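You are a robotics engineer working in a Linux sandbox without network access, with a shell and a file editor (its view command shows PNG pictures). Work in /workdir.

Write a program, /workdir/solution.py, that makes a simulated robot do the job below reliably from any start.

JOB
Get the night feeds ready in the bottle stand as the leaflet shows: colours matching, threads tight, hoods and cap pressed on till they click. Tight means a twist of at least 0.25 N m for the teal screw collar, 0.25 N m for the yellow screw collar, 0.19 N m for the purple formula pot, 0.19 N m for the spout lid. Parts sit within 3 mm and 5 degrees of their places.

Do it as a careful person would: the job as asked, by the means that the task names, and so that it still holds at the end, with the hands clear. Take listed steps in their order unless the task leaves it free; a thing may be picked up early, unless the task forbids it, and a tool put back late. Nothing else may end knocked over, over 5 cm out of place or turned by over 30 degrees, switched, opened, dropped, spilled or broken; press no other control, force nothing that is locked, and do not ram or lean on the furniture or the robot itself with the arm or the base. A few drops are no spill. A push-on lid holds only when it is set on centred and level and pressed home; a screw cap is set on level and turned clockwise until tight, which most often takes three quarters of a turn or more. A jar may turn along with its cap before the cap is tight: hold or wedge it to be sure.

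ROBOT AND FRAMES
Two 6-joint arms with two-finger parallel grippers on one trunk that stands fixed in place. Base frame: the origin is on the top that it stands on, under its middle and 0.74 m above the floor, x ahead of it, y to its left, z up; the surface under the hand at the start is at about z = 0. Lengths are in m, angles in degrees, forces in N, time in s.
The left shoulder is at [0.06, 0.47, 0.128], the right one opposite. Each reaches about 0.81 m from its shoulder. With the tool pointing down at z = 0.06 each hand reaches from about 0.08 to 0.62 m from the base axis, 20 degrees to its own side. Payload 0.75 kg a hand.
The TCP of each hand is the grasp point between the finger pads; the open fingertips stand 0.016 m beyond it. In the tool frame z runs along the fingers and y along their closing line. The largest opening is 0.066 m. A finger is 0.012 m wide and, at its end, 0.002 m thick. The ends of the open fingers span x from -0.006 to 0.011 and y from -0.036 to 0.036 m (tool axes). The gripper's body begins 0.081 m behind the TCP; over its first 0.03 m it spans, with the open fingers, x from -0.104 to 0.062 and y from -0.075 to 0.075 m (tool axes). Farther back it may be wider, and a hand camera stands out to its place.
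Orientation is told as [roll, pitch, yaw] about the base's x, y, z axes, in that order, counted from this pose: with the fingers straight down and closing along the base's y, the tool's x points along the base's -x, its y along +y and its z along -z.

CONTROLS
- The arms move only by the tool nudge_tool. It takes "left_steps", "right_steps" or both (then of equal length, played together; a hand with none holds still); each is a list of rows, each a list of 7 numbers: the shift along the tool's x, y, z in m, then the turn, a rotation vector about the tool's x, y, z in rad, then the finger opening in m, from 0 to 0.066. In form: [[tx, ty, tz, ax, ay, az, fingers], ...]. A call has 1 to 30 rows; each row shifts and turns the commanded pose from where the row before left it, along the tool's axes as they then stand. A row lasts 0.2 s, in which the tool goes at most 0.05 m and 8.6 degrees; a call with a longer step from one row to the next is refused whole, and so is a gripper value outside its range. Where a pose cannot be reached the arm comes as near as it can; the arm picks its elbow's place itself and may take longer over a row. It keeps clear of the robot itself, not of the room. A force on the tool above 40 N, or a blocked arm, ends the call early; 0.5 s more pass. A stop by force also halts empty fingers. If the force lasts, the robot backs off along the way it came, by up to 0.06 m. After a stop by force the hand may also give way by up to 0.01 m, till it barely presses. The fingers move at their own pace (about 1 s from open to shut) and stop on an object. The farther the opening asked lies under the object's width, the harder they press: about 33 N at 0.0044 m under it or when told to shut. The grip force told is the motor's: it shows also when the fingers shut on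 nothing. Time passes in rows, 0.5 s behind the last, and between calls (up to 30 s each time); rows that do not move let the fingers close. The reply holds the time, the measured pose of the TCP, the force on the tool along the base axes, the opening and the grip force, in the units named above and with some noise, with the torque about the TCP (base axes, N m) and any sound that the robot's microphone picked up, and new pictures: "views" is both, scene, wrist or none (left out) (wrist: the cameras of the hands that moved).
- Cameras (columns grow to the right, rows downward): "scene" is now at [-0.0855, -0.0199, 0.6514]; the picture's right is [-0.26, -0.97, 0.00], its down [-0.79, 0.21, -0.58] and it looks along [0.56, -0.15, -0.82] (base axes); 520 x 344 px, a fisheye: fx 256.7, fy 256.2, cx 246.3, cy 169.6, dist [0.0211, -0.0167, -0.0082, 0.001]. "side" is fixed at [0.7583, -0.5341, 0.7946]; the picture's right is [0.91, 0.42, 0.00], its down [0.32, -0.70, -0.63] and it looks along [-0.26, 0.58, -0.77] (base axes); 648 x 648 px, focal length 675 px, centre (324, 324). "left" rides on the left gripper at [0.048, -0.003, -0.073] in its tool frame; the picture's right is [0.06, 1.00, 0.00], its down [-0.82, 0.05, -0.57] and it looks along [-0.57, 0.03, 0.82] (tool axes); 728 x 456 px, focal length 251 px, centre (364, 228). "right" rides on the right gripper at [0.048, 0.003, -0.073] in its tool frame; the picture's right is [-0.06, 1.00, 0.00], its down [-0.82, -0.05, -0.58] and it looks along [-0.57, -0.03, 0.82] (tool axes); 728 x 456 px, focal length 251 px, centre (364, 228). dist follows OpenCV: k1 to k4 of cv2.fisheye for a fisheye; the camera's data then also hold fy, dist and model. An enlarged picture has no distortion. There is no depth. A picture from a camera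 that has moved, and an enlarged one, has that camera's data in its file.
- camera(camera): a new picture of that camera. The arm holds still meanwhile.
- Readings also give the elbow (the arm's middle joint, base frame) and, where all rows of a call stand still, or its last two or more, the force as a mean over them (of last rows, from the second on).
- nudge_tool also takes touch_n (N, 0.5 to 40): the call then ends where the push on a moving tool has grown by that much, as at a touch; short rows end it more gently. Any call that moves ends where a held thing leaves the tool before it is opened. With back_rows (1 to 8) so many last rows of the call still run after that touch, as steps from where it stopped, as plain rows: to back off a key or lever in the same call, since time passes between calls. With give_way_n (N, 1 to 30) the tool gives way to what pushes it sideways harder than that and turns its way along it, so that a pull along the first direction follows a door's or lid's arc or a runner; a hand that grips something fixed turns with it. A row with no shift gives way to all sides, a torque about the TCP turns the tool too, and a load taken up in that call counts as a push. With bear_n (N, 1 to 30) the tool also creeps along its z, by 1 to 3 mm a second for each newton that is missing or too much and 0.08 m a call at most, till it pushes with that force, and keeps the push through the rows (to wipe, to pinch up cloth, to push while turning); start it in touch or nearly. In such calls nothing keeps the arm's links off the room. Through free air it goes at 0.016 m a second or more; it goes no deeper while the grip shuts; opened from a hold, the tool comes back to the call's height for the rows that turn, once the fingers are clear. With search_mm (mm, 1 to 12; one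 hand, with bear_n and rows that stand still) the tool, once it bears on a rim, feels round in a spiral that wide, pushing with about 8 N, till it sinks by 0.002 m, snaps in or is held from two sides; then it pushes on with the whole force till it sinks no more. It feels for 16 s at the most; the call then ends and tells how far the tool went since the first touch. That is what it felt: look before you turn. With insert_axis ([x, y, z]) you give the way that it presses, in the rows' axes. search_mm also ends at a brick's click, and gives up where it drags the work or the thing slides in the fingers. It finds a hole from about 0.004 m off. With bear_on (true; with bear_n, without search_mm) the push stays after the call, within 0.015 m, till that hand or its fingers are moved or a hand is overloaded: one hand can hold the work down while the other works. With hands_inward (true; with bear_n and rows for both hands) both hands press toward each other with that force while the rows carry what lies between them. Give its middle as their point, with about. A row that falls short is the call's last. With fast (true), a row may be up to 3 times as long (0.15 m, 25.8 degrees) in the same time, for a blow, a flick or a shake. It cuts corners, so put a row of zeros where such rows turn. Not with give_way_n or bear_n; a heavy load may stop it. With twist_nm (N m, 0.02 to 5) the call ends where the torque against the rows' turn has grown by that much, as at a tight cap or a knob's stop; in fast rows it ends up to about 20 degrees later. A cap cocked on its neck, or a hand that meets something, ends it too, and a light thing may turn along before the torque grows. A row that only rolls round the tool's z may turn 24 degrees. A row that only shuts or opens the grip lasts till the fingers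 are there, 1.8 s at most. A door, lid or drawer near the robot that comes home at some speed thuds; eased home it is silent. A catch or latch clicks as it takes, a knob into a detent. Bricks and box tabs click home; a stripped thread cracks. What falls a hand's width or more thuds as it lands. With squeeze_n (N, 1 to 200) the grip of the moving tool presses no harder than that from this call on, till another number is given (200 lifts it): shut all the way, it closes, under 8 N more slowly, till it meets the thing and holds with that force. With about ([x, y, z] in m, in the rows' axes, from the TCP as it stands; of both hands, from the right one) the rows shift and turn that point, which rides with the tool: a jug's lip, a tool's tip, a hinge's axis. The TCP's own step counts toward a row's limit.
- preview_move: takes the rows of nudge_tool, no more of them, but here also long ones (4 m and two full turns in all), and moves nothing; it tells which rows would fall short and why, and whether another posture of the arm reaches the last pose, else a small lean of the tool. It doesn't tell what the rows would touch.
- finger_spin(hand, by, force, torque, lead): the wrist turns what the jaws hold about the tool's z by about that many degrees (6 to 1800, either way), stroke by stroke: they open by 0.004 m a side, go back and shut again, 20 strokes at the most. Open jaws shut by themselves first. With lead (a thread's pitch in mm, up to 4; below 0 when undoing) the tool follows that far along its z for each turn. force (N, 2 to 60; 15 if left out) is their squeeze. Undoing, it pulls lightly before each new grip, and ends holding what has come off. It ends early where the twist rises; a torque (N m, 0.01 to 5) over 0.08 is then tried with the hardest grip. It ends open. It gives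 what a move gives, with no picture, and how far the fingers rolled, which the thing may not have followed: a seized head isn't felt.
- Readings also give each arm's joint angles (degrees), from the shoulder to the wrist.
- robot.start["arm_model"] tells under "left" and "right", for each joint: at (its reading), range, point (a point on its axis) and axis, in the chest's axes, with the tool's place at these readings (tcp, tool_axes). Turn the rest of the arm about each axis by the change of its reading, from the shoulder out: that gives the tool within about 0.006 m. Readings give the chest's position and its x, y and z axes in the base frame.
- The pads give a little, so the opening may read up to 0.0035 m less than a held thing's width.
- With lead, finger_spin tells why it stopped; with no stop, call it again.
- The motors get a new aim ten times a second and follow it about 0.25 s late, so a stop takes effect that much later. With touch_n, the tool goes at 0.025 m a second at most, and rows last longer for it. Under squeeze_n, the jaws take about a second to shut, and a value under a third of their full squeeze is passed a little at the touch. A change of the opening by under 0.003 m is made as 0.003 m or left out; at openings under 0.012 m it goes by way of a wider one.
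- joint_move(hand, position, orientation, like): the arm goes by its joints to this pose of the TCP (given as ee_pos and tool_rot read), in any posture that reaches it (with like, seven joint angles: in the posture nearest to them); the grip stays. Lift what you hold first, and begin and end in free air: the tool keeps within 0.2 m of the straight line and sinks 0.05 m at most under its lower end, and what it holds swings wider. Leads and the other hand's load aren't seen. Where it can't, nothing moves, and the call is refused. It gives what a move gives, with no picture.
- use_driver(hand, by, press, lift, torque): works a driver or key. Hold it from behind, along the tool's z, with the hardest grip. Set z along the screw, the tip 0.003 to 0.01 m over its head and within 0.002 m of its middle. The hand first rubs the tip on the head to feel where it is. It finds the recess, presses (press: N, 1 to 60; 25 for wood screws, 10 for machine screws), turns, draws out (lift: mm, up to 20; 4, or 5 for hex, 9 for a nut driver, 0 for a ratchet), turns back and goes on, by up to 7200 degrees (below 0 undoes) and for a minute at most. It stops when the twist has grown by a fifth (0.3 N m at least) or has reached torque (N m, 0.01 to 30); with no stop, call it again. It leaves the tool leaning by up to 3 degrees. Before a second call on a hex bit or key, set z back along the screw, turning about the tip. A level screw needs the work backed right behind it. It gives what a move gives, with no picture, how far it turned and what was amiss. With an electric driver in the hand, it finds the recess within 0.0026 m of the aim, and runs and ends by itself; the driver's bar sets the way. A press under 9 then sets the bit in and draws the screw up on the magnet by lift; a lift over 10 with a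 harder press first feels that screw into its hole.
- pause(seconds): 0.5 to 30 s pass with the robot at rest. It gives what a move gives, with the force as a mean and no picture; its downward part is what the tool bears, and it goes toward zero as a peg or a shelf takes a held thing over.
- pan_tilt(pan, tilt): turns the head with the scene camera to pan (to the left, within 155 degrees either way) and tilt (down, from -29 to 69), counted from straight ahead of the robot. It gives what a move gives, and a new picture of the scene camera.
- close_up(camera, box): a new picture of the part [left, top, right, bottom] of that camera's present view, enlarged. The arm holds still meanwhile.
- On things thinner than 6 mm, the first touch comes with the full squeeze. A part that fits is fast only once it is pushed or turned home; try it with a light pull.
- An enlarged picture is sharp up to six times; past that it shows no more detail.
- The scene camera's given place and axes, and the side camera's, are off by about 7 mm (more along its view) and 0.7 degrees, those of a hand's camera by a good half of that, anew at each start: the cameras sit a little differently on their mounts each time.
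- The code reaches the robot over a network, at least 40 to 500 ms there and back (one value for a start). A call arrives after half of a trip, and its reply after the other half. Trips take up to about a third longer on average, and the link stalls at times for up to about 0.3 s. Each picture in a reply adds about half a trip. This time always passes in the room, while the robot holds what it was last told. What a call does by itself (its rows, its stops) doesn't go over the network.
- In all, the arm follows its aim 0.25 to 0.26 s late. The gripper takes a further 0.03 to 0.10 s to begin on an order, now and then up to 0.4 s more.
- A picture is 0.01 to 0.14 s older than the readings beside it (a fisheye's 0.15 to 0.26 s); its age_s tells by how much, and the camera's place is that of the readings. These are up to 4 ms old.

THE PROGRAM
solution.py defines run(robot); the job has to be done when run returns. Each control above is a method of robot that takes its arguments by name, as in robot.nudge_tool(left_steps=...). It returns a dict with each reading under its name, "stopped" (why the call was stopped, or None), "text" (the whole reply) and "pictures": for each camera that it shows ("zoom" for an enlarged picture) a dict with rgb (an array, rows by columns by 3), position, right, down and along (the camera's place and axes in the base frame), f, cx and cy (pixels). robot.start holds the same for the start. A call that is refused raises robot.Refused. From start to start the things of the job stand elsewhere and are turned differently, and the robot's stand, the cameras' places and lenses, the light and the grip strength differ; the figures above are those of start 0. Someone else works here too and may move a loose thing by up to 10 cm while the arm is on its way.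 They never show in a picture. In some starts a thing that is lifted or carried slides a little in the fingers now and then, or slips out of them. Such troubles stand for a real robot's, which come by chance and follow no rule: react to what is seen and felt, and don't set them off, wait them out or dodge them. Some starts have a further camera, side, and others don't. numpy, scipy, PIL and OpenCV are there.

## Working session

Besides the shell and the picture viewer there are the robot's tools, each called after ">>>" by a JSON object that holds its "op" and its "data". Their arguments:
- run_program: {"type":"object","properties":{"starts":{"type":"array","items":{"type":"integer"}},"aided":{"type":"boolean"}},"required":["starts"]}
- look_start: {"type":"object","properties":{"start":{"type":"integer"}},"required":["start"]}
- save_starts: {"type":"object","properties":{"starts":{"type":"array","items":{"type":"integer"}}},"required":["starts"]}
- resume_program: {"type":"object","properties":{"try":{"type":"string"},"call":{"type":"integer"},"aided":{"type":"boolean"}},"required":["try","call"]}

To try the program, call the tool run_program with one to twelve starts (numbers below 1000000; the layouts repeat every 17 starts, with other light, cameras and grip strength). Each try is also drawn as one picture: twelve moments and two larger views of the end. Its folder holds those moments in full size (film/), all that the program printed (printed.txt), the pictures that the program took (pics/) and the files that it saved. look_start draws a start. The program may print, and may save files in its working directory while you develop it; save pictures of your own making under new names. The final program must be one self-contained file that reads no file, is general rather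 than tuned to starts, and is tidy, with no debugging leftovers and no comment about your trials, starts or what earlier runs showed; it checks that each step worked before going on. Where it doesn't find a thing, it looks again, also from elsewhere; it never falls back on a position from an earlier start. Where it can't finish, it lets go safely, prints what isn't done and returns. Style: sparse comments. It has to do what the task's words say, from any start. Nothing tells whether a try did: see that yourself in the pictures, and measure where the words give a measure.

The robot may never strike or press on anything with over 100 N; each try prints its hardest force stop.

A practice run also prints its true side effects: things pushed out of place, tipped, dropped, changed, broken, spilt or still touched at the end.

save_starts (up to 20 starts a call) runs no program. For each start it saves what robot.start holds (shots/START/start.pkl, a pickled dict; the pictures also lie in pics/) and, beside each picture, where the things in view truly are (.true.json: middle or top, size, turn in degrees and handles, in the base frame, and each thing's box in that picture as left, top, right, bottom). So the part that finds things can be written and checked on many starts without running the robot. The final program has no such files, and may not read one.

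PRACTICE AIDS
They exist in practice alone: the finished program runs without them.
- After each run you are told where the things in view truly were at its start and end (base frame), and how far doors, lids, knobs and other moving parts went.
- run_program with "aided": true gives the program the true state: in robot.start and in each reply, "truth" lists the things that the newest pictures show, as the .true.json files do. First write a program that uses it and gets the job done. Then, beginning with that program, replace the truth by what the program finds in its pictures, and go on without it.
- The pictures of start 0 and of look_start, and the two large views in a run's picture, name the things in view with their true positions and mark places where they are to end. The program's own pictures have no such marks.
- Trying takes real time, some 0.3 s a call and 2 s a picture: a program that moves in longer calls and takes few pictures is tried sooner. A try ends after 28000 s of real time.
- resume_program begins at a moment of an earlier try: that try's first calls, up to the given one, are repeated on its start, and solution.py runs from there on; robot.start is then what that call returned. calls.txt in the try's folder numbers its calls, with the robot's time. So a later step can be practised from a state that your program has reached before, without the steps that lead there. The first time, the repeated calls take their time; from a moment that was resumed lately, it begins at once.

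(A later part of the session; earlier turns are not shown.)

```bash
cd /workdir && cat src/c_vision.py src/e_arm.py
```

```text
# ---------------------------------------------------------------- pictures

# One finger in the tool frame, y counted from its half of the opening.
FINGER_OUTLINE = MM * np.array([[16.8, 23, -30], [7.5, 3.3, 16.1], [7.5, 0, 16.1], [-1.9, 0, 16.1],
                                [-25.3, 6.5, -48]])
FINGER_HULL = np.vstack([FINGER_OUTLINE, MM * np.array([
    [32, 7, -48], [32, 32, -48], [-27, 7, -52], [-27, 32, -52], [25, 8, -68], [25, 32, -68],
    [-20, 8, -72], [-20, 32, -72]])])


def fingers(points, gap):
    return [(points + [0, gap / 2, 0]) * [1, side, 1] for side in (-1, 1)]


def ramp(x):
    return np.clip(x + 0.5, 0, 1)


class Picture:
    def __init__(self, data, camera):
        self.camera = camera
        self.f = float(data["f"])
        self.centre = np.array([data["cx"], data["cy"]], float) - 0.5
        u, _, vt = np.linalg.svd(np.array([data["right"], data["down"], data["along"]], float).T)
        self.told = pose(u @ vt, data["position"])
        self.image = cv2.GaussianBlur((data["rgb"] * camera.balance).astype(np.float32), (0, 0), 0.7)
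        self.hsv = cv2.cvtColor(cv2.GaussianBlur(self.image, (0, 0), 0.6), cv2.COLOR_RGB2HSV)
        self.size = np.array(self.image.shape[1::-1])
        self.covered = np.zeros(self.image.shape[:2], np.float32)
        self.gap = math.inf
        self.mount = np.eye(4)
        self.maps = {}

    def view(self, x):
        return self.camera.view(x, self.told)

    def project(self, points):
        return self.centre + self.f * points[..., :2] / np.maximum(points[..., 2:], 2 * MM)

    def rays(self, uv):
        return np.concatenate([(uv - self.centre) / self.f, np.ones(uv.shape[:-1] + (1,))], -1)

    def inside(self, uv, margin=0):
        return np.all((uv >= margin) & (uv <= self.size - 1 - margin), -1)

    def sample(self, layer, uv):
        if not len(uv):
            return np.zeros(uv.shape[:-1] + layer.shape[2:])
        flat = uv.astype(np.float32).reshape(len(uv), -1, 2)
        found = cv2.remap(layer, flat, None, cv2.INTER_LINEAR, borderMode=cv2.BORDER_REPLICATE)
        return found.reshape(uv.shape[:-1] + layer.shape[2:])

    def likeness(self, colour):
        """How well each pixel matches the colour, from 0 to 1."""
        if colour not in self.maps:
            hue, width, s0, s1, v0, v1 = COLOURS[colour]
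            h, s, v = np.moveaxis(self.hsv, -1, 0)
            self.maps[colour] = (ramp((width - np.abs((h - hue + 180) % 360 - 180)) / (0.35 * width))
                                 * ramp((s - s0) / 0.1) * ramp((s1 - s) / 0.1)
                                 * ramp((v - v0) / 20) * ramp((v1 - v) / 20)).astype(np.float32)
        return self.maps[colour]

    def cover_fingers(self, mount, gap):
        self.mount, self.gap = mount, gap
        for hull in fingers(FINGER_HULL, gap):
            uv = np.clip(self.project(apply(inv(mount), hull)), -9999, 9999).astype(np.int32)
            cv2.fillConvexPoly(self.covered, cv2.convexHull(uv), 1.0)
        self.covered = cv2.dilate(self.covered, np.ones((7, 7)))

    def behind_fingers(self, points):
        between = np.abs(apply(self.mount, points)[:, 1]) < self.gap / 2 - 2 * MM
        return (self.sample(self.covered, self.project(points)) > 0.5) & ~between

    def pixel_rates(self, points, normals):
        """Pixels gained along the normals for a shift of the points (camera frame)."""
        depth = points[:, 2:]
        return self.f / depth * np.c_[normals, -(normals * points[:, :2]).sum(1) / depth[:, 0]]

    def normals(self, points, tangents):
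        t = unit(self.project(points + 1e-4 * tangents) - self.project(points))
        return np.c_[t[:, 1], -t[:, 0]]


def white_balance(pictures):
    """Gains that make the trays, the least coloured part of the work area, a grey of 110."""
    grid = np.mgrid[0.36:0.65:0.005, -0.42:0.46:0.005, 0:1].reshape(3, -1).T
    pixels = []
    for picture in pictures:
        points = apply(inv(picture.told), grid)
        uv = picture.project(points)
        uv = uv[picture.inside(uv) & (points[:, 2] > 0.05) & (norm(points) < 1.1)]
        pixels.append(picture.sample(picture.image, uv)[picture.sample(picture.covered, uv) < 0.5])
    pixels = np.vstack(pixels)
    pixels = pixels[pixels.max(1) > 0.45 * np.median(pixels.max(1))]
    saturation = 1 - pixels.min(1) / pixels.max(1)
    return 110 / np.median(pixels[saturation <= np.quantile(saturation, 0.2)], 0)


def find_mount(picture, nominal, gap):
    """The hand camera's true pose in the tool frame, from the outline of the black fingers."""
    points, tangents = [], []
    for side, corners in zip((-1, 1), fingers(FINGER_OUTLINE, gap)):
        for a, count, end in ((0, 24, 0.95), (2, 6, 0.85), (3, 24, 0.7)):
            edge = corners[a + 1] - corners[a]
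            points.append(corners[a] + np.linspace(0.1, end, count)[:, None] * edge)
            tangents.append(np.tile(-side * edge, (count, 1)))
    points, tangents = np.vstack(points), np.vstack(tangents)
    prior = np.diag(1 / np.r_[[3.5 * MM] * 3, [0.3 * DEG] * 3] ** 2)
    brightness, x = picture.image.max(-1), np.zeros(6)
    for reach in (30, 25, 20, 12, 8, 5, 3, 2, 2):
        view = inv(nominal @ motion(x))
        seen = apply(view, points)
        uv, normals = picture.project(seen), picture.normals(seen, tangents @ view[:3, :3].T)
        t = np.arange(-reach - 2, reach + 2.1, 0.5)
        line = picture.sample(brightness, uv[:, None] + t[:, None] * normals[:, None])
        rise = (line[:, 6:-2] - line[:, 2:-6]) * (line[:, :-8] < 75)
        best = rise.argmax(1)
        error, strength = t[4:-4][best], np.clip(rise.max(1) / 25, 0, 1)
        rates = picture.pixel_rates(seen, normals)
        J, sigma, step = -np.c_[rates, np.cross(seen, rates)], max(reach / 4, 0.7), np.zeros(6)
        for _ in range(5):
            weight = strength / (sigma ** 2 + (error - J @ step) ** 2)
            step = np.linalg.solve(prior + J.T @ (J * weight[:, None]), J.T @ (weight * error) - prior @ x)
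        x += step
    return nominal @ motion(x), np.mean(strength * (np.abs(error) < 1.1))


def nearest_hits(rays, bodies):
    """For each ray the depth, the body and whether its own colour shows; bodies are (thing, pose)."""
    depth, who = np.full(len(rays), np.inf), np.full(len(rays), -1)
    own, directions = np.zeros(len(rays), bool), unit(rays)
    for k, (thing, A) in enumerate(bodies):
        shape = thing.shape
        middle = A[:3, :3] @ shape.middle + A[:3, 3]
        near = np.nonzero(middle @ middle - (directions @ middle) ** 2 < 1.04 * shape.bound ** 2)[0]
        if len(near):
            t, strip = shape.cast(inv(A)[:3, 3], rays[near] @ A[:3, :3])
            front = t < depth[near]
            depth[near[front]], who[near[front]], own[near[front]] = t[front], k, shape.own[strip[front]]
    return depth, who, own


def in_view(picture, shape, A):
    middle = A[:3, :3] @ shape.middle + A[:3, 3]
    return middle[2] > 0.03 and picture.inside(picture.project(middle), -shape.bound * picture.f / middle[2])


class Outline:
    """The edges of a thing that should show in a picture. Normals point away from its colour."""

    def __init__(self, picture, thing, A, others):
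        self.picture, self.colour = picture, thing.colour
        distance = norm(A[:3, :3] @ thing.shape.middle + A[:3, 3])
        points, tangents = thing.shape.edges(inv(A)[:3, 3], max(3.5 * distance / picture.f, 1.3 * MM))
        seen = apply(A, points)
        uv, normals = picture.project(seen), picture.normals(seen, tangents @ A[:3, :3].T)
        aside = np.maximum(0.4 * MM * picture.f / np.maximum(seen[:, 2:], MM), 0.6) * normals
        bodies = [(thing, A)] + others
        hits = nearest_hits(picture.rays(np.vstack([uv - aside, uv + aside, uv])), bodies)
        depth, who, own = [layer.reshape(3, -1) for layer in hits]
        alike = own & np.array([other.colour == thing.colour for other, _ in bodies])[who]
        keep = (picture.inside(uv, 4) & (seen[:, 2] > 0.02) & (depth[2] > seen[:, 2] - 1.5 * MM)
                & ((who == 0) & own)[:2].any(0) & ~picture.behind_fingers(seen))
        normals[alike[1] & ~alike[0]] *= -1
        self.points, self.uv, self.normals = points[keep], uv[keep], normals[keep]
        self.outer = ~(alike[0] & alike[1])[keep]

    def candidates(self, reach):
        """Offsets and strengths of the edges that lie along each normal."""
        picture, n = self.picture, self.normals
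        t = np.arange(-reach - 3, reach + 4.0)
        line = self.uv[:, None] + t[:, None] * n[:, None]
        band = line[:, :, None] + np.c_[-n[:, 1], n[:, 0]][:, None, None] * np.array([[-1.2], [0], [1.2]])
        rgb = picture.sample(picture.image, band).mean(2)
        shade = "shaded " + self.colour if "shaded " + self.colour in COLOURS else self.colour
        loose, like = [picture.sample(picture.likeness(c), band).mean(2) for c in (shade, self.colour)]
        within, beyond = np.maximum(loose[:, :-6], loose[:, 1:-5]), np.minimum(like[:, 6:], like[:, 5:-1])
        slope = norm(rgb[:, 2:] - rgb[:, :-2])[:, 2:-2] / 2
        contrast = (slope / (0.03 * rgb.max(-1)[:, 3:-3] + 2)) ** 2
        outer = within * (1 - (0.3 if self.colour == "grey" else 0.95) * beyond)
        strength = np.where(self.outer[:, None], outer, 0.4 * within * beyond) * contrast / (1 + contrast)
        a, b, c = slope[:, :-2], slope[:, 1:-1], slope[:, 2:]
        between = np.clip(0.5 * (a - c) / np.minimum(a - 2 * b + c, -1e-6), -0.5, 0.5)
        return t[4:-4] + between, strength[:, 1:-1] * (b >= a) * (b > c) * picture.inside(line[:, 4:-4], 1)

    def best_shift(self, spread):
        """The shift of the whole outline, within this covariance, that best parts its colour off."""
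        reach = np.minimum(3.5 * np.sqrt(np.diag(spread)), 90)
        step = max(1.5, reach.max() / 25)
        shifts = np.mgrid[-reach[0]:reach[0]:step, -reach[1]:reach[1]:step].reshape(2, -1).T
        like = cv2.GaussianBlur(self.picture.likeness(self.colour), (0, 0), step / 2)
        some = np.nonzero(self.outer)[0][::1 + self.outer.sum() // 80]
        uv, n = self.uv[some, None] + shifts, (1 + step) * self.normals[some, None]
        score = (self.picture.sample(like, uv - n) - self.picture.sample(like, uv + n)).mean(0)
        return shifts[np.argmax(score - 0.01 * (shifts @ np.linalg.inv(spread) * shifts).sum(1))]


class Sighting:
    """A thing's pose in the camera frame, fitted to its edges from a guess with a covariance.
    H and g give the cost of small moves from that pose, support the share of edges found."""

    def __init__(self, picture, thing, guess, spread, others):
        self.A, self.support, self.edges, self.shown = guess, 0.0, 0, 0.0
        line = Outline(picture, thing, guess, others)
        self.edges = line.outer.sum()
        if self.edges < 10:
            return
        x, middle = np.zeros(6), np.tile(line.points.mean(0), (2, 1))
        J = self.rates(picture, middle, np.eye(2))
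        pixels = J @ spread @ J.T + np.eye(2)
        if np.trace(pixels) > 4.0 ** 2 and thing.colour != "grey":
            x = spread @ J.T @ np.linalg.solve(pixels, line.best_shift(pixels))
        width = np.clip(math.sqrt(np.trace(pixels)), 2.0, 0.04 * np.ptp(line.uv, axis=0).max() + 1.5)
        for width in np.geomspace(width, 1.1, 2 + int(width > 2.5) + int(width > 4.5)):
            self.A = guess @ motion(x)
            line = Outline(picture, thing, self.A, others)
            if line.outer.sum() < 10:
                return
            offsets, strength = line.candidates(int(2.5 * width + 3))
            for _ in range(4):
                self.A = guess @ motion(x)
                now = ((picture.project(apply(self.A, line.points)) - line.uv) * line.normals).sum(1)
                error = offsets - now[:, None]
                match = strength * np.exp(-0.5 * (error / width) ** 2)
                found = match.sum(1)
                error, found = (match * error).sum(1) / (found + 1e-9), found / (found + 0.15)
                J, weight = self.rates(picture, line.points, line.normals), found / width ** 2
                self.H, self.g = J.T @ (J * weight[:, None]), J.T @ (weight * error)
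                x = np.linalg.solve(np.eye(6) + spread @ self.H, spread @ (self.g + self.H @ x))
        self.edges, self.support = line.outer.sum(), found[line.outer].mean()
        self.line = line

    def rates(self, picture, points, normals):
        rates = picture.pixel_rates(apply(self.A, points), normals) @ self.A[:3, :3]
        return np.c_[rates, np.cross(points, rates)]


def match_colour(picture, thing, A, like, others, reach):
    """Slides the thing's coloured area over the picture: the best score and its shift in pixels."""
    shape = thing.shape
    middle = A[:3, :3] @ shape.middle + A[:3, 3]
    radius = shape.bound * picture.f * norm(middle) / middle[2] ** 2
    step = radius / 22
    half, slide = 26, int(reach * picture.f / middle[2] / step) + 1

    def grid(n):
        return picture.project(middle) + step * np.mgrid[-n:n + 1, -n:n + 1][::-1].transpose(1, 2, 0)

    _, _, own = nearest_hits(picture.rays(grid(half).reshape(-1, 2)), [(thing, A)])
    own = own.reshape(2 * half + 1, -1).astype(np.float32)
    around = cv2.dilate(own, np.ones((9, 9))) - cv2.dilate(own, np.ones((2, 2)))
    uv = grid(half + slide)
    depth, _, _ = nearest_hits(picture.rays(uv.reshape(-1, 2)), others)
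    free = ((depth.reshape(uv.shape[:2]) > middle[2]) & picture.inside(uv)
            & (picture.sample(picture.covered, uv) < 0.5)).astype(np.float32)
    seen = picture.sample(like, uv) * free
    hit, shown, spill = [cv2.matchTemplate(a, b, cv2.TM_CCORR) for a, b in
                         ((seen, own), (free, own), (seen, around))]
    score = hit / (0.75 * shown + 0.25 * own.sum() + 1.5 * spill + 1)
    row, column = np.unravel_index(score.argmax(), score.shape)
    return score[row, column], step * (np.array([column, row]) - slide)


# ---------------------------------------------------------------- the robot

OPEN = 0.066
STIFFNESS = np.array([43, 265, 227, 10.4, 37.1, 10.4])
FRICTION = DEG * np.array([0.28, 0, 0.4, 0.12, 0.08, 0.25])
WANDER = np.r_[[0.7 * MM] * 3, [0.15 * DEG] * 3]


class Head:
    def __init__(self, robot, world):
        self.robot, self.balance = robot, 1.0
        self.at = world.allot([6 * MM] * 3 + [0.7 * DEG] * 3)
        self.swell = world.allot([0.3])
        self.whole = None

    def view(self, x, told):
        error = x[..., self.at]
        return pose(rot(error[..., 3:]) @ told[:3, :3], told[:3, 3] + error[..., :3])

    def zoom(self, point, half_angle):
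        if self.whole is None:
            self.whole = Picture(self.robot.pan_tilt(pan=0, tilt=45)["pictures"]["scene"], self)
        whole = self.whole
        ray = unit(apply(inv(whole.told), np.array([point]))[0])
        half = whole.f * half_angle
        centre = whole.centre + whole.f * math.acos(ray[2]) * unit(ray[:2])
        centre = np.clip(centre, half, whole.size - half)
        box = [int(v) for v in np.r_[centre - half, centre + half]]
        return self.robot.close_up(camera="scene", box=box)["pictures"]["zoom"]

    def survey(self):
        shots = [self.zoom([0.5, y, 0.03], 13 * DEG) for y in (0.04, 0.35, -0.27)]
        if np.isscalar(self.balance):
            self.balance = white_balance([Picture(shot, self) for shot in shots])
        return [Picture(shot, self) for shot in shots]


class Arm:
    """q holds the joint angles as the motors read them; the world's state makes them true."""

    def __init__(self, robot, world, hand):
        self.robot, self.world, self.hand = robot, world, hand
        self.sign = 1 if hand == "left" else -1
        self.shoulder = np.array([0.06, 0.47 * self.sign, 0.128])
        self.at = world.allot(np.r_[DEG * np.array([2, 2, 2, 4, 2, 2]), 0.5, 0.5, 1.0,
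                                    [4 * MM] * 3, 0.4 * DEG, 0.4 * DEG, 0,
                                    [0.5 * MM] * 3, [0.3 * DEG] * 3, WANDER])
        world.x[self.at[7]] = 1.0
        self.swell = world.allot([0.3])
        self.balance, self.held = 1.0, None
        self.q = ik(self.reading(robot.start))
        told = Picture(robot.start["pictures"][hand], self).told
        self.nominal = self.mount = inv(moved(self.reading(robot.start), self.shoulder)) @ told
        self.aim = fk(self.q - droop(self.q))
        self.opening, self.gap = OPEN, robot.start[hand + "_finger_gap"]
        self.side, self.trim = np.zeros(6, int), np.zeros((3, 6))

    def reading(self, reply):
        R = Rotation.from_euler("xyz", reply[self.hand + "_tool_rot"], degrees=True).as_matrix()
        return pose(R @ R_DOWN, reply[self.hand + "_ee_pos"] - self.shoulder)

    def bend(self, x, q):
        c = x[..., self.at]
        return c[..., :6] + droop(q) * (c[..., 6:9] @ np.eye(6)[[1, 2, 4]])

    def ends(self, x):
        c = x[..., self.at]
        return moved(motion(c[..., 9:15]), self.shoulder), motion(c[..., 15:21] + c[..., 21:27])

    def place(self, x, q=None):
        q = self.q if q is None else q
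        base, tip = self.ends(x)
        return base @ fk(q + self.bend(x, q)) @ tip

    def view(self, x, told):
        return self.place(x) @ self.mount

    def tool(self, q=None):
        return self.place(self.world.x, q)

    def solve(self, T):
        base, tip = self.ends(self.world.x)
        real = ik(inv(base) @ T @ inv(tip))
        q = real - self.bend(self.world.x, real)
        q = real - self.bend(self.world.x, q)
        return np.where(real[..., 2:3] > ELBOW_BEND + 6 * DEG, q, real)

    def arrive(self, q):
        self.world.fade(self.at[21:], WANDER, math.exp(-np.abs(q - self.q).sum() / (60 * DEG)))
        self.q = q

    def read(self, reply):
        self.arrive(ik(self.reading(reply)))
        self.gap, self.reply = reply[self.hand + "_finger_gap"], reply
        return reply

    def shoot(self, data=None):
        picture = Picture(data or self.robot.camera(camera=self.hand)["pictures"][self.hand], self)
        picture.cover_fingers(self.mount, self.gap)
        self.arrive(ik(moved(picture.told @ inv(self.nominal), -self.shoulder)))
        return picture

    def look(self):
        picture = self.shoot()
        self.world.observe(picture)
        return picture

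    def calibrate(self):
        """Finds the camera's mount and colour cast; True if the fingers showed well enough."""
        data = self.robot.camera(camera=self.hand)["pictures"][self.hand]
        self.balance = self.balance * white_balance([self.shoot(data)])
        self.mount, support = find_mount(self.shoot(data), self.nominal, self.gap)
        self.world.observe(self.shoot(data))
        return support > 0.55

    def rows(self, joints):
        """Rows that take the commanded pose to that of these joint angles."""
        start, change = self.aim, offset(inv(self.aim) @ fk(joints))
        count = math.ceil(max(norm(change[:3]) / 0.045, norm(change[3:]) / (8 * DEG), 1))
        rows = []
        for i in range(1, count + 1):
            aim = start @ motion(change * i / count)
            rows.append(offset(inv(self.aim) @ aim).tolist() + [self.opening])
            self.aim = aim
        return rows

    def send(self, rows, **options):
        for i in range(0, len(rows), 30):
            reply = self.read(self.robot.nudge_tool(**{self.hand + "_steps": rows[i:i + 30]}, **options))
            if reply["stopped"]:
                break
        return reply

    def aim_for(self, q, wrench=None):
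        """The command that makes the soft, sticky joints rest at q and push with the wrench."""
        sag = droop(q)
        stick = FRICTION + [0, 0.6 * sag[1], 0, 0, 0, 0]
        aim = q - sag + self.side * stick + self.trim[self.side, np.arange(6)]
        return aim if wrench is None else aim + jacobian(q).T @ wrench / STIFFNESS

    def follow(self, path, speed=0.14, rest=2, **options):
        """Moves through joint angles in free air and learns from where the arm comes to rest."""
        rows, start = [], self.q
        for goal in path:
            change = goal - start
            asked = np.abs(change) > DEG * np.array([0.03, 0.04, 0.06, 0.1, 0.08, 0.15])
            self.side = np.where(asked, np.sign(change), self.side).astype(int)
            steps = fk(start + np.linspace(0, 1, 9)[:, None] * change)
            length = max(norm(np.diff(steps[:, :3, 3], axis=0)).sum(), 0.22 * np.abs(change).max())
            count = math.ceil(length / (0.2 * speed))
            for s in np.arange(1, count + 1) / count:
                rows += self.rows(self.aim_for(start + (s - 0.1 * math.sin(2 * math.pi * s)) * change))
            start = goal
        reply = self.send(rows + [[0, 0, 0, 0, 0, 0, self.opening]] * rest, **options)
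        if not reply["stopped"] and rest:
            miss = np.clip(start - self.q, -0.3 * DEG, 0.3 * DEG)
            self.trim *= 0.9
            self.trim[self.side, np.arange(6)] += 0.6 * miss * asked
        return reply

    def jump(self, q):
        """A joint move; it also makes the commanded pose known again."""
        T = self.aim = fk(q - droop(q))
        rpy = Rotation.from_matrix(T[:3, :3] @ R_DOWN).as_euler("xyz", degrees=True)
        self.side = np.zeros(6, int)
        return self.read(self.robot.joint_move(
            hand=self.hand, position=(T[:3, 3] + self.shoulder).tolist(), orientation=rpy.tolist(),
            like=np.insert(q * MIRROR[self.hand] / DEG, 2, 0).tolist()))

    def grip(self, opening, **options):
        self.opening = opening
        return self.send([[0, 0, 0, 0, 0, 0, opening]], **options)

    def posture(self, x, y, z, azimuth, tilt):
        """Joint angles for a pose given for the left arm and mirrored for the right."""
        T = pose(lean(self.sign * azimuth * DEG, tilt * DEG), (x, self.sign * y, z))
        return ik(moved(T, -self.shoulder))
```

```bash
cd /workdir && cat src/d_world.py
```

```text
# ---------------------------------------------------------------- where things are

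TRAY_FLOOR, STAND_FLOOR = 0.004, 0.0124
WORK_AREA = np.array([[0.27, -0.56], [0.72, 0.60]])


def uncertainty(shape, across, along, tilt):
    """Covariance of a pose in its own frame, tilting about the shape's middle."""
    lever = np.eye(6)
    lever[:3, 3:] = np.cross(np.eye(3), shape.middle)
    return lever @ np.diag(np.array([across, across, along, tilt, tilt, 0.0]) ** 2) @ lever.T


def lying_tilt(shape):
    """The tilt at which a shape lies on its side, and how high its origin then is."""
    tilts = DEG * np.arange(60, 121)[:, None]
    r, z = shape.points.T
    sink = (r * np.sin(tilts) - z * np.cos(tilts)).max(1)
    low = np.argmin(sink + 0.5 * shape.height * np.cos(tilts[:, 0]))
    return tilts[low, 0], sink[low]


class Thing:
    """T is the pose of its foot: in the base frame, or in the tool frame while it is held."""

    def __init__(self, world, kind, colour):
        self.kind, self.colour, self.shape = kind, colour, SHAPES[kind]
        self.name = f"{colour} {kind}"
        self.at = world.allot(np.zeros(6))
        self.T = self.holder = self.seat = None
        self.seen = self.missed = False
        world.things.append(self)

    def place(self, x):
        T = self.T @ motion(x[..., self.at])
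        return self.holder.place(x) @ T if self.holder else T

    def states(self):
        return np.r_[self.at, self.holder.at] if self.holder else self.at

    def rests(self, fallen):
        """Poses that the thing may have on the table, at x = y = 0."""
        if self.kind == "ring":
            return [pose(p=UP * STAND_FLOOR)]
        poses = [pose(p=UP * TRAY_FLOOR)]
        if fallen or self.kind == "vent":
            tilt, height = lying_tilt(self.shape)
            poses += [pose(rot_about(2, a) @ rot_about(1, tilt), UP * (height + TRAY_FLOOR))
                      for a in np.arange(24) * math.pi / 12]
        if fallen:
            poses.append(pose(rot_about(1, math.pi), UP * (self.shape.height + TRAY_FLOOR)))
        return poses


class World:
    """A Kalman filter over the poses of the things and the errors of the arms and cameras."""

    def __init__(self):
        self.x, self.P, self.things = np.zeros(0), np.zeros((0, 0)), []

    def allot(self, sigmas):
        at = len(self.x) + np.arange(len(sigmas))
        self.x, self.P = np.pad(self.x, (0, len(at))), np.pad(self.P, (0, len(at)))
        self.P[at, at] = np.square(sigmas)
        return at

    def put(self, thing, T, spread, holder=None):
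        thing.T, thing.holder, thing.missed = T, holder, False
        self.P[thing.at], self.P[:, thing.at] = 0, 0
        self.P[np.ix_(thing.at, thing.at)] = spread

    def loosen(self, thing, across, along, tilt):
        self.P[np.ix_(thing.at, thing.at)] += uncertainty(thing.shape, across, along, tilt)

    def fade(self, at, sigmas, kept):
        self.x[at] *= kept
        self.P[at] *= kept
        self.P[:, at] *= kept
        self.P[at, at] += (1 - kept ** 2) * np.square(sigmas)

    def where(self, thing):
        return thing.place(self.x)

    def known(self):
        return [thing for thing in self.things if thing.T is not None]

    def relative(self, picture, thing):
        """The thing's pose in the camera frame and its derivative by the state."""
        at = np.union1d(np.r_[picture.camera.at, picture.camera.swell], thing.states())
        x = np.tile(self.x, (len(at) + 1, 1))
        x[1 + np.arange(len(at)), at] += 1e-6
        A = inv(picture.view(x)) @ thing.place(x)
        middle = A[:, :3, :3] @ thing.shape.middle + A[:, :3, 3]
        pixels = picture.f * thing.shape.radius / norm(middle[0])
        A = moved(A, -middle * x[:, picture.camera.swell] / pixels)
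        G = np.zeros((6, len(self.x)))
        G[:, at] = offset(inv(A[0]) @ A[1:]).T / 1e-6
        return A[0], G

    def bodies(self, picture, but=None):
        view = inv(picture.view(self.x))
        bodies = [(thing, view @ self.where(thing)) for thing in self.known() if thing is not but]
        return [(thing, A) for thing, A in bodies if in_view(picture, thing.shape, A)]

    @staticmethod
    def fit_error(picture, shape, A):
        """What a fit to edges gets wrong however many edges it has."""
        sight = shape.middle - inv(A)[:3, 3]
        across = 0.1 * MM + 0.25 * norm(sight) / picture.f
        spread = uncertainty(shape, across, across, 0.4 * DEG + across / shape.bound)
        spread[:3, :3] += np.outer(sight, sight) * (0.003 + 0.7 * across / shape.radius) ** 2
        return spread

    def correct(self, picture, sightings, x0, P0):
        for _ in range(3):
            info, pull = np.zeros_like(P0), np.zeros_like(x0)
            for thing, sighting in sightings:
                A, G = self.relative(picture, thing)
                soften = np.linalg.inv(np.eye(6) + sighting.H @ self.fit_error(picture, thing.shape, A))
                error = G @ (self.x - x0) - offset(inv(sighting.A) @ A)
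                info += G.T @ soften @ sighting.H @ G
                pull += G.T @ soften @ (sighting.g + sighting.H @ error)
            P = np.linalg.solve(np.eye(len(x0)) + P0 @ info, P0)
            self.x, self.P = x0 + P @ pull, (P + P.T) / 2

    def observe(self, picture):
        """Fits the things in view, the plainest first, and corrects the state by them."""
        def plainness(body):
            thing, A = body
            faint = thing.colour in ("grey", "cream", "white") or thing.holder is not None
            return faint, norm(A[:3, 3]) / thing.shape.radius / picture.inside(picture.project(A[:3, 3])).clip(0.3)

        for thing in self.things:
            thing.seen = False
        x0, P0, sightings = self.x.copy(), self.P.copy(), []
        for thing, A in sorted(self.bodies(picture), key=plainness):
            if thing.shape.radius * picture.f / norm(A[:3, 3]) < 9:
                continue
            A, G = self.relative(picture, thing)
            spread = G @ self.P @ G.T + self.fit_error(picture, thing.shape, A)
            others = self.bodies(picture, but=thing)
            for slack, needed in ((0.7, 0.45), (4.0, 0.58)):
                loose = uncertainty(thing.shape, slack * MM, slack * MM / 2, 1.5 * slack * DEG)
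                sighting = Sighting(picture, thing, A, spread + loose, others)
                if sighting.edges < 15 or sighting.support > needed:
                    break
            thing.sighting = sighting
            if sighting.edges < 15 or sighting.support <= needed:
                thing.missed |= sighting.edges > 40 and sighting.support < 0.3
                continue
            shift = offset(inv(A) @ sighting.A)
            if shift @ np.linalg.solve(np.eye(6) + sighting.H @ spread, sighting.H @ shift) > 25:
                P0[np.ix_(thing.at, thing.at)] += 2 * loose
            thing.seen, thing.missed = True, False
            sightings.append((thing, sighting))
            self.correct(picture, sightings, x0, P0)
        for thing in self.known():
            thing.T = thing.T @ motion(self.x[thing.at])
            self.x[thing.at] = 0

    def on_table(self, picture, thing, rest, pixel, level=0.5):
        """The resting pose, slid so that the axis at this share of the height shows at the pixel."""
        C = picture.view(self.x)
        ray = C[:3, :3] @ picture.rays(pixel)
        point = rest[:3, 2] * level * thing.shape.height + rest[:3, 3]
        return moved(rest, C[:3, 3] + ray * (point[2] - C[2, 3]) / min(ray[2], -1e-3) - point)

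    def blobs(self, picture, thing, like, least, most):
        """Pixels of the patches of a mask that lie in the work area and have a fitting area."""
        _, _, sizes, centres = cv2.connectedComponentsWithStats((like > 0.5).astype(np.uint8))
        eye = picture.view(self.x)[:3, 3]
        for size, centre in zip(sizes[1:, cv2.CC_STAT_AREA], centres[1:]):
            spot = self.on_table(picture, thing, pose(), centre)[:3, 3]
            area = size * (norm(spot - eye) / picture.f / MM) ** 2
            if least < area < most and np.all((spot[:2] > WORK_AREA[0]) & (spot[:2] < WORK_AREA[1])):
                yield centre

    def floor_under(self, picture, T, radius):
        """The height of the top around a thing, or None where tray and table both show."""
        a = np.arange(32) * math.pi / 16
        around = np.c_[T[:2, 3] + (radius + 8 * MM) * np.c_[np.cos(a), np.sin(a)], 0 * a]
        uv = picture.project(apply(inv(picture.view(self.x)), around))
        grey, wood = [picture.sample(picture.likeness(c), uv).sum() for c in ("grey", "wood")]
        return TRAY_FLOOR if grey > 2.5 * wood + 4 else 0.0 if wood > 4 * grey + 4 else None

    def unexplained(self, picture, like, others):
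        uv = np.argwhere(like > 0.1)[:, ::-1]
        _, who, _ = nearest_hits(picture.rays(uv.astype(float)), others)
        taken = picture.covered.copy()
        taken[uv[who >= 0, 1], uv[who >= 0, 0]] = 1
        return like * (1 - cv2.dilate(taken, np.ones((3, 3))))

    def candidates(self, picture, thing, fallen):
        """Score, pose and covariance for each place where a picture may show the thing."""
        C, others, shape = picture.view(self.x), self.bodies(picture, but=thing), thing.shape
        like = self.unexplained(picture, picture.likeness(thing.colour), others)
        for centre in self.blobs(picture, thing, like, 80, 12000):
            tried = []
            for rest in thing.rests(fallen):
                A = inv(C) @ self.on_table(picture, thing, rest, centre)
                if in_view(picture, shape, A):
                    score, shift = match_colour(picture, thing, A, like, others, 0.7 * shape.bound)
                    tried.append((score, rest, centre + shift))
            for score, rest, pixel in sorted(tried, key=lambda t: -t[0])[:3]:
                if score < 0.3:
                    break
                T = self.on_table(picture, thing, rest, pixel)
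                if tilt_of(T) > 20 * DEG:
                    spread = uncertainty(shape, 3 * MM, 3 * MM, 7 * DEG)
                else:
                    floor = STAND_FLOOR if thing.kind == "ring" else self.floor_under(picture, T, shape.radius)
                    T = self.on_table(picture, thing, pose(p=UP * (2 * MM if floor is None else floor)), pixel)
                    loose = floor is None or thing.kind == "vent"
                    spread = uncertainty(shape, 5 * MM, (2 if loose else 0.3) * MM, (2 if loose else 0.3) * DEG)
                sighting = Sighting(picture, thing, inv(C) @ T, spread, others)
                whole = picture.inside(picture.project(apply(sighting.A, shape.skin))).mean()
                yield math.sqrt(score * sighting.support) * whole, C @ sighting.A, spread

    def search(self, pictures, wanted, fallen=False):
        """Places those of the wanted things that the pictures show, the surest first."""
        wanted, found = list(wanted), {}
        while wanted:
            for thing in wanted:
                if thing.name not in found:
                    found[thing.name] = max([c for p in pictures for c in self.candidates(p, thing, fallen)],
                                            key=lambda c: c[0], default=(0, pose(), None))
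            thing = max(wanted, key=lambda t: found[t.name][0])
            score, T, spread = found[thing.name]
            if score < 0.5:
                break
            thing.score = score
            self.put(thing, T, spread + uncertainty(thing.shape, 0.01, 0, 0))
            wanted.remove(thing)
            found = {name: best for name, best in found.items()
                     if name.split()[0] != thing.colour and norm(best[1][:3, 3] - T[:3, 3]) > 0.12}

    def search_pegs(self, pictures):
        """Pegs show by their dark bores, or by a vent that stands in them."""
        for peg in [thing for thing in self.things if thing.kind == "peg" and thing.T is None]:
            spread, rest = uncertainty(peg.shape, 2 * MM, 0.3 * MM, 0.3 * DEG), pose(p=UP * TRAY_FLOOR)
            found = [(1.0, moved(rest, self.where(vent)[:3, 3] * [1, 1, 0])) for vent in self.known()
                     if vent.kind == "vent" and vent.seat is None and tilt_of(self.where(vent)) < 15 * DEG]
            for picture in pictures:
                C, others, value = picture.view(self.x), self.bodies(picture), picture.hsv[..., 2]
                size = int(13 * MM * picture.f / norm(C[:3, 3] - [0.58, -0.2, 0.04])) | 1
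                dip = cv2.morphologyEx(value, cv2.MORPH_BLACKHAT, np.ones((size, size)))
                bores = self.unexplained(picture, 1.0 * (dip > 40) * (value < 55), others)
                for centre in self.blobs(picture, peg, bores, 12, 110):
                    A = inv(C) @ self.on_table(picture, peg, rest, centre, 1.0)
                    sighting = Sighting(picture, peg, A, spread, others)
                    found.append((sighting.support, C @ sighting.A))
            taken = [self.where(other)[:3, 3] for other in self.known() if other.kind == "peg"]
            found = [(s, T) for s, T in found if s > 0.55 and all(norm(T[:3, 3] - p) > 0.03 for p in taken)]
            if found:
                peg.score, T = max(found, key=lambda c: c[0])
                self.put(peg, T, spread + uncertainty(peg.shape, 0.01, 0, 0))
```

```bash
cd /workdir && cat dev/rec.py dev/x1.py dev/t1.py dev/t2.py dev/logs.py dev/plot.py; cat shots/0/pics/000_scene.true.json | head -c 3500; ls runs/010_start18; tail -c 3500 runs/010_start18/printed.txt
```

```text
import pickle, time, cv2
class Rec:
    def __init__(s, robot):
        s.r=robot; s.start=robot.start; s.Refused=robot.Refused; s.log=[]; s.n=0
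        s.log.append((0,'start',{},s.strip(robot.start),0))
    def strip(s,r):
        d=dict(r); d['pictures']={c:{k:(v if k!='rgb' else cv2.imencode('.png',v)[1]) for k,v in p.items()} for c,p in r.get('pictures',{}).items()}
        return d
    def __getattr__(s,name):
        f=getattr(s.r,name)
        def g(**kw):
            t=time.time(); s.n+=1
            try: r=f(**kw)
            except s.r.Refused as e:
                s.log.append((s.n,name,kw,{'refused':str(e)},time.time()-t)); raise
            s.log.append((s.n,name,kw,s.strip(r),time.time()-t))
            return r
        return g
    def save(s):
        pickle.dump(s.log,open('log.pkl','wb'))
def main(robot):
    world=World(); head=Head(robot,world); arms=[Arm(robot,world,h) for h in('left','right')]
    for a in arms:
        q=a.posture(.36,.55,.28,15,10); a.follow([q],speed=.2,rest=0); a.jump(q)
    head.survey()
    for a in arms:
        for i,p in enumerate([(.37,.34,.22,-22,0),(.45,.2,.24,-50,30),(.43,.42,.17,-30,15),(.5,.22,.2,5,20)]):
            q=a.posture(*p); r=a.follow([q],speed=.18); print(a.hand,r['stopped'],((a.q-q)/DEG).round(2)); a.shoot()
        a.jump(a.posture(.36,.55,.28,15,10))
def run(robot):
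    robot=Rec(robot)
    try: main(robot)
    finally: robot.save()
from sol import *
import pickle,time
from logs import load,KIND
class Replay:
    def __init__(s,log): s.start=log[0][3]
def make(log):
    world=World(); rb=Replay(log); head=Head(rb,world); arms={h:Arm(rb,world,h) for h in('left','right')}
    for k,c in [('ring','teal'),('ring','pink'),('ring','yellow'),('bottle','teal'),('bottle','yellow'),('vent','blue'),('vent','blue'),('teat','cream'),('teat','cream'),('collar','teal'),('collar','yellow'),('hood','teal'),('hood','yellow'),('base pot','pink'),('top pot','purple'),('lid','white'),('cap','orange'),('peg','grey'),('peg','grey')]: Thing(world,k,c)
    return world,head,arms
def truths(log):
    out={}
    for l in log:
        for t in l[3].get('truth') or []:
            c=np.array(t['centre'])
            if t['name']=='bottle stand':
                a=np.radians(t['yaw']); u=np.array([np.cos(a),np.sin(a),0])
                for k,col in((-1,'teal'),(0,'pink'),(1,'yellow')): out[col+' ring',0]=(c+k*.085*u)*[1,1,0]+[0,0,.0222],0
            elif t['name'] in KIND:
                k,col=KIND[t['name']]; k={'pink':'base pot','purple':'top pot'}.get(k,k); n=f'{col} {k}'
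                i=0 if k not in('vent','teat') or (n,0) not in out or norm(out[n,0][0]-c)<.01 else 1
                out[n,i]=c,t['tilt']
    return out
def errors(world,tr):
    E={}
    for i,t in enumerate(world.things):
        if t.T is None or t.kind=='peg': continue
        T=world.where(t); m=T[:3,:3]@t.shape.middle+T[:3,3]; c=[v for k,v in tr.items() if k[0]==t.name]
        if c: c=min(c,key=lambda v:norm(v[0]-m)); E[i,t.name]=np.r_[(m-c[0])*1000,tilt_of(T)/DEG-c[1]]
    return E
def overlay(pic,world,scale=1,gain=1.1):
    im=cv2.resize(np.clip(pic.image[...,::-1]*gain,0,255).astype(np.uint8),None,fx=scale,fy=scale,interpolation=cv2.INTER_CUBIC)
    B=world.bodies(pic)
    for t,A in B:
        o=Outline(pic,t,A,[b for b in B if b[0] is not t])
        for p,out in zip(o.uv,o.outer): cv2.circle(im,tuple(np.round(((p+.5)*scale-.5)*16).astype(int)),11,((0,255,0) if t.seen else (0,0,255)) if out else (255,255,255),-1,cv2.LINE_AA,4)
    return im
if __name__=='__main__':
    log=load('007_start15'); world,head,arms=make(log); tr=truths(log)
    shots=[l[3]['pictures']['zoom'] for l in log if l[1]=='close_up' and l[2]['camera']=='scene']
    head.balance=white_balance([Picture(s,head) for s in shots]); P=[Picture(s,head) for s in shots]; print(head.balance)
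    t=time.time(); world.search(P,world.things); print(time.time()-t)
    print([(t.name,round(t.score,2)) for t in world.known()])
    ims=[]
    for p in P: t=time.time(); world.observe(p); print(time.time()-t,[(t.name,round(t.sighting.support,2)) for t in world.things if t.seen]); ims.append(overlay(p,world))
    for k,v in errors(world,tr).items(): print(k,v.round(1))
    cv2.imwrite('m.png',np.hstack(ims))
from t1 import *
from plot import grid
import sys
def aligned(world,tr):
    E=errors(world,tr); K=list(E); P=np.array([world.where(world.things[k[0]])[:3,3] for k in K]); V=np.array([E[k] for k in K])
    J=np.zeros((len(K),2,3)); J[:,0,0]=J[:,1,1]=1; J[:,0,2]=-P[:,1]; J[:,1,2]=P[:,0]-.5; J=J.reshape(-1,3); w=np.ones(len(J))
    for _ in range(5): x=np.linalg.lstsq(J*w[:,None],V[:,:2].ravel()*w,rcond=None)[0]; r=V[:,:2].ravel()-J@x; w=1/np.sqrt(1+r*r)
    V[:,:2]=r.reshape(-1,2); return dict(zip(K,V))
def show(E,lim): return 'rms',np.sqrt((np.array(list(E.values()))**2).mean(0)).round(1).tolist(),[(k[1],v.round().astype(int).tolist()) for k,v in E.items() if norm(v)>lim]
def process(s,verbose=True):
    log=load(f'010_start{s}'); world,head,arms=make(log); tr=truths(log); ims=[]
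    shots=[l[3]['pictures']['zoom'] for l in log if l[1]=='close_up' and l[2]['camera']=='scene']
    head.balance=white_balance([Picture(x,head) for x in shots]); P=[Picture(x,head) for x in shots]
    t=time.time(); world.search(P,[t for t in world.things if t.kind!='peg']); world.search_pegs(P); dt=time.time()-t
    for p in P: world.observe(p); ims.append(overlay(p,world))
    print(s,round(dt),'missing',[t.name for t in world.things if t.T is None],'low',[(t.name,round(float(t.score),2)) for t in world.known() if t.score<.62],*show(aligned(world,tr),4.5))
    pg=[world.where(t)[:3,3] for t in world.known() if t.kind=='peg']; out=[]
    for l in log:
        if l[1]=='camera':
            a=arms[l[2]['camera']]; d=l[3]['pictures'][a.hand]
            if np.isscalar(a.balance):
                a.balance=white_balance([a.shoot(d)]); a.mount,sup=find_mount(a.shoot(d),a.nominal,a.gap); out.append(f'[{a.hand} fingers {sup:.2f}]')
            p=a.shoot(d); world.observe(p); B=world.bodies(p); ims.append(overlay(p,world))
            out.append(f'{sum(t.seen for t,_ in B)}/{len(B)}'+''.join(f' ({t.name} {t.sighting.support:.2f})' for t,_ in B if t.missed))
    print('   ',*out,'pegs',norm(pg[0]-pg[-1]).round(4)); print('   ',*show(aligned(world,tr),2.5),'swell',world.x[np.r_[head.swell,arms['left'].swell,arms['right'].swell]].round(2))
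    return world,arms,ims
if __name__=='__main__':
    for s in map(int,sys.argv[1:]): world,arms,ims=process(s)
    grid([ims[i] for i in (3,5,7,9)],2,'m.png')
import pickle,cv2,numpy as np
def load(run):
    log=pickle.load(open(f'/workdir/runs/{run}/log.pkl','rb'))
    for l in log:
        for p in l[3].get('pictures',{}).values(): p['rgb']=cv2.imdecode(p['rgb'],1)
    return log
def bgr(p): return np.ascontiguousarray(p['rgb'][...,::-1])
from geom import *
KIND={'teal feeding bottle':('bottle','teal'),'yellow feeding bottle':('bottle','yellow'),'vent tube':('vent','blue'),'silicone teat':('teat','cream'),'pink formula pot':('pink','pink'),
 'purple formula pot':('purple','purple'),'teal screw collar':('collar','teal'),'yellow screw collar':('collar','yellow'),'teal bottle hood':('hood','teal'),'yellow bottle hood':('hood','yellow'),'spout lid':('lid','white'),'spout cap':('cap','orange')}
def truth_world(truth,SH,pitch=0.08,lying=False):
    W=[]
    for t in truth:
        if t['name']=='bottle stand':
            a=np.radians(t['yaw']); u=np.array([np.cos(a),np.sin(a),0]); c=np.array(t['centre']); c[2]=t['foot_top_z'][0]
            for k,col in((-1,'teal'),(0,'pink'),(1,'yellow')): W.append((SH['ring'],col,pose(None,c+k*pitch*u)))
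        elif t['name'] in KIND and t['tilt']<3:
            k,col=KIND[t['name']]; c=np.array(t['centre']); c[2]=t['foot_top_z'][0]; W.append((SH[k],col,pose(None,c)))
    return W
import cv2,numpy as np
COL=[(200,0,0),(0,0,220),(0,150,0),(0,140,255),(160,0,160),(140,140,0),(0,0,0)]
def panel(series,title='',w=240,h=200,dots=False,equal=False):
    im=np.full((h,w,3),255,np.uint8)
    X=np.concatenate([np.asarray(s[0],float) for s in series]);Y=np.concatenate([np.asarray(s[1],float) for s in series])
    x0,x1,y0,y1=np.nanmin(X),np.nanmax(X)+1e-9,np.nanmin(Y),np.nanmax(Y)+1e-9
    f=lambda x,y:(int(8+(x-x0)/(x1-x0)*(w-16)),int(h-16-(y-y0)/(y1-y0)*(h-34)))
    if y0<0<y1: cv2.line(im,f(x0,0),f(x1,0),(200,200,200))
    if x0<0<x1: cv2.line(im,f(0,y0),f(0,y1),(200,200,200))
    for s,c in zip(series,COL*5):
        P=[f(x,y) for x,y in zip(*s[:2]) if np.isfinite(x+y)]
        if not dots: cv2.polylines(im,[np.array(P)],False,c,1,cv2.LINE_AA)
        for p in P: cv2.circle(im,p,1,c,-1)
    cv2.putText(im,f'{title} y[{y0:.3g},{y1:.3g}]',(2,11),0,0.38,(0,0,0)); cv2.putText(im,f'x[{x0:.3g},{x1:.3g}]',(2,h-3),0,0.38,(0,0,0))
    cv2.rectangle(im,(0,0),(w-1,h-1),(0,0,0))
    return im
def grid(ims,cols,out):
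    ims=list(ims); h=max(i.shape[0] for i in ims); w=max(i.shape[1] for i in ims)
    ims=[cv2.copyMakeBorder(i,0,h-i.shape[0],0,w-i.shape[1],cv2.BORDER_CONSTANT) for i in ims]
    while len(ims)%cols: ims.append(np.zeros_like(ims[0]))
    cv2.imwrite(out,np.vstack([np.hstack(ims[i:i+cols]) for i in range(0,len(ims),cols)]))
{"time_s": 0.0, "things": [{"name": "bottle stand", "centre": [0.509, 0.038, 0.018], "size": [0.245, 0.082, 0.028], "yaw": 88.0, "tilt": 0, "foot_top_z": [0.004, 0.032], "box": [152, 131, 224, 162]}, {"name": "teal feeding bottle", "centre": [0.453, -0.326, 0.054], "size": [0.054, 0.054, 0.1], "yaw": 90.0, "tilt": 0, "foot_top_z": [0.004, 0.104], "box": [286, 112, 305, 143]}, {"name": "vent tube", "centre": [0.609, -0.247, 0.045], "size": [0.042, 0.042, 0.081], "yaw": 0.0, "tilt": 0, "foot_top_z": [0.004, 0.085]}, {"name": "silicone teat", "centre": [0.531, -0.247, 0.024], "size": [0.042, 0.042, 0.04], "yaw": 0.0, "tilt": 0, "foot_top_z": [0.004, 0.044], "box": [259, 117, 271, 131]}, {"name": "yellow feeding bottle", "centre": [0.369, -0.22, 0.05], "size": [0.054, 0.054, 0.1], "yaw": -65.0, "tilt": 0, "foot_top_z": [0.0, 0.1], "box": [265, 137, 284, 170]}, {"name": "vent tube", "centre": [0.627, -0.145, 0.021], "size": [0.042, 0.042, 0.081], "yaw": 16.0, "tilt": 81, "foot_top_z": [-0.008, 0.049]}, {"name": "silicone teat", "centre": [0.458, -0.191, 0.024], "size": [0.042, 0.042, 0.04], "yaw": -10.0, "tilt": 0, "foot_top_z": [0.004, 0.044], "box": [250, 136, 263, 149]}, {"name": "pink formula pot", "centre": [0.57, -0.327, 0.025], "size": [0.054, 0.054, 0.042], "yaw": 90.0, "tilt": 0, "foot_top_z": [0.004, 0.046], "box": [276, 102, 291, 120]}, {"name": "teal screw collar", "centre": [0.606, 0.25, 0.014], "size": [0.056, 0.056, 0.019], "yaw": 0.0, "tilt":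 0, "foot_top_z": [0.004, 0.023], "box": [122, 133, 131, 147]}, {"name": "teal bottle hood", "centre": [0.45, 0.25, 0.031], "size": [0.056, 0.056, 0.054], "yaw": 0.0, "tilt": 0, "foot_top_z": [0.004, 0.058], "box": [116, 160, 136, 181]}, {"name": "yellow screw collar", "centre": [0.606, 0.33, 0.014], "size": [0.056, 0.056, 0.019], "yaw": 0.0, "tilt": 0, "foot_top_z": [0.004, 0.023], "box": [106, 136, 117, 151]}, {"name": "yellow bottle hood", "centre": [0.45, 0.33, 0.031], "size": [0.056, 0.056, 0.054], "yaw": 0.0, "tilt": 0, "foot_top_z": [0.004, 0.058], "box": [95, 165, 116, 186]}, {"name": "purple formula pot", "centre": [0.458, 0.41, 0.029], "size": [0.054, 0.054, 0.05], "yaw": 90.0, "tilt": 0, "foot_top_z": [0.004, 0.054], "box": [75, 167, 94, 188]}, {"name": "spout lid", "centre": [0.567, 0.41, 0.023], "size": [0.054, 0.054, 0.038], "yaw": 90.0, "tilt": 0, "foot_top_z": [0.004, 0.042], "box": [83, 153, 96, 163]}, {"name": "spout cap", "centre": [0.528, 0.29, 0.012], "size": [0.028, 0.028, 0.016], "yaw": 0.0, "tilt": 0, "foot_top_z": [0.004, 0.02], "box": [113, 153, 123, 162]}, {"name": "night feed leaflet", "centre": [0.177, 0.04, 0.133], "size": [0.42, 0.193, 0.265], "yaw": 87.0, "tilt": 0, "foot_top_z": [0.0, 0.265], "box": [77, 189, 302, 288]}]}calls.txt
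film
film.png
log.pkl
pics
printed.txt
solution.py
left None [ 0.33 -0.19  0.82 -0.21 -0.14 -0.26]
left None [-0.4   0.12  0.27  0.28  0.04 -0.42]
left None [-0.06  0.31 -0.44  0.22  0.03  0.21]
left None [ 0.05  0.09  0.01 -0.24  0.1   0.19]
right None [ 0.01 -0.03  0.57  0.   -0.44  0.01]
right None [ 0.11 -0.01 -0.06 -0.24  0.42  0.4 ]
right None [-0.26 -0.12  0.53  0.07 -0.38 -0.61]
right None [ 0.09 -0.14  0.37 -0.01  0.17 -0.05]
```

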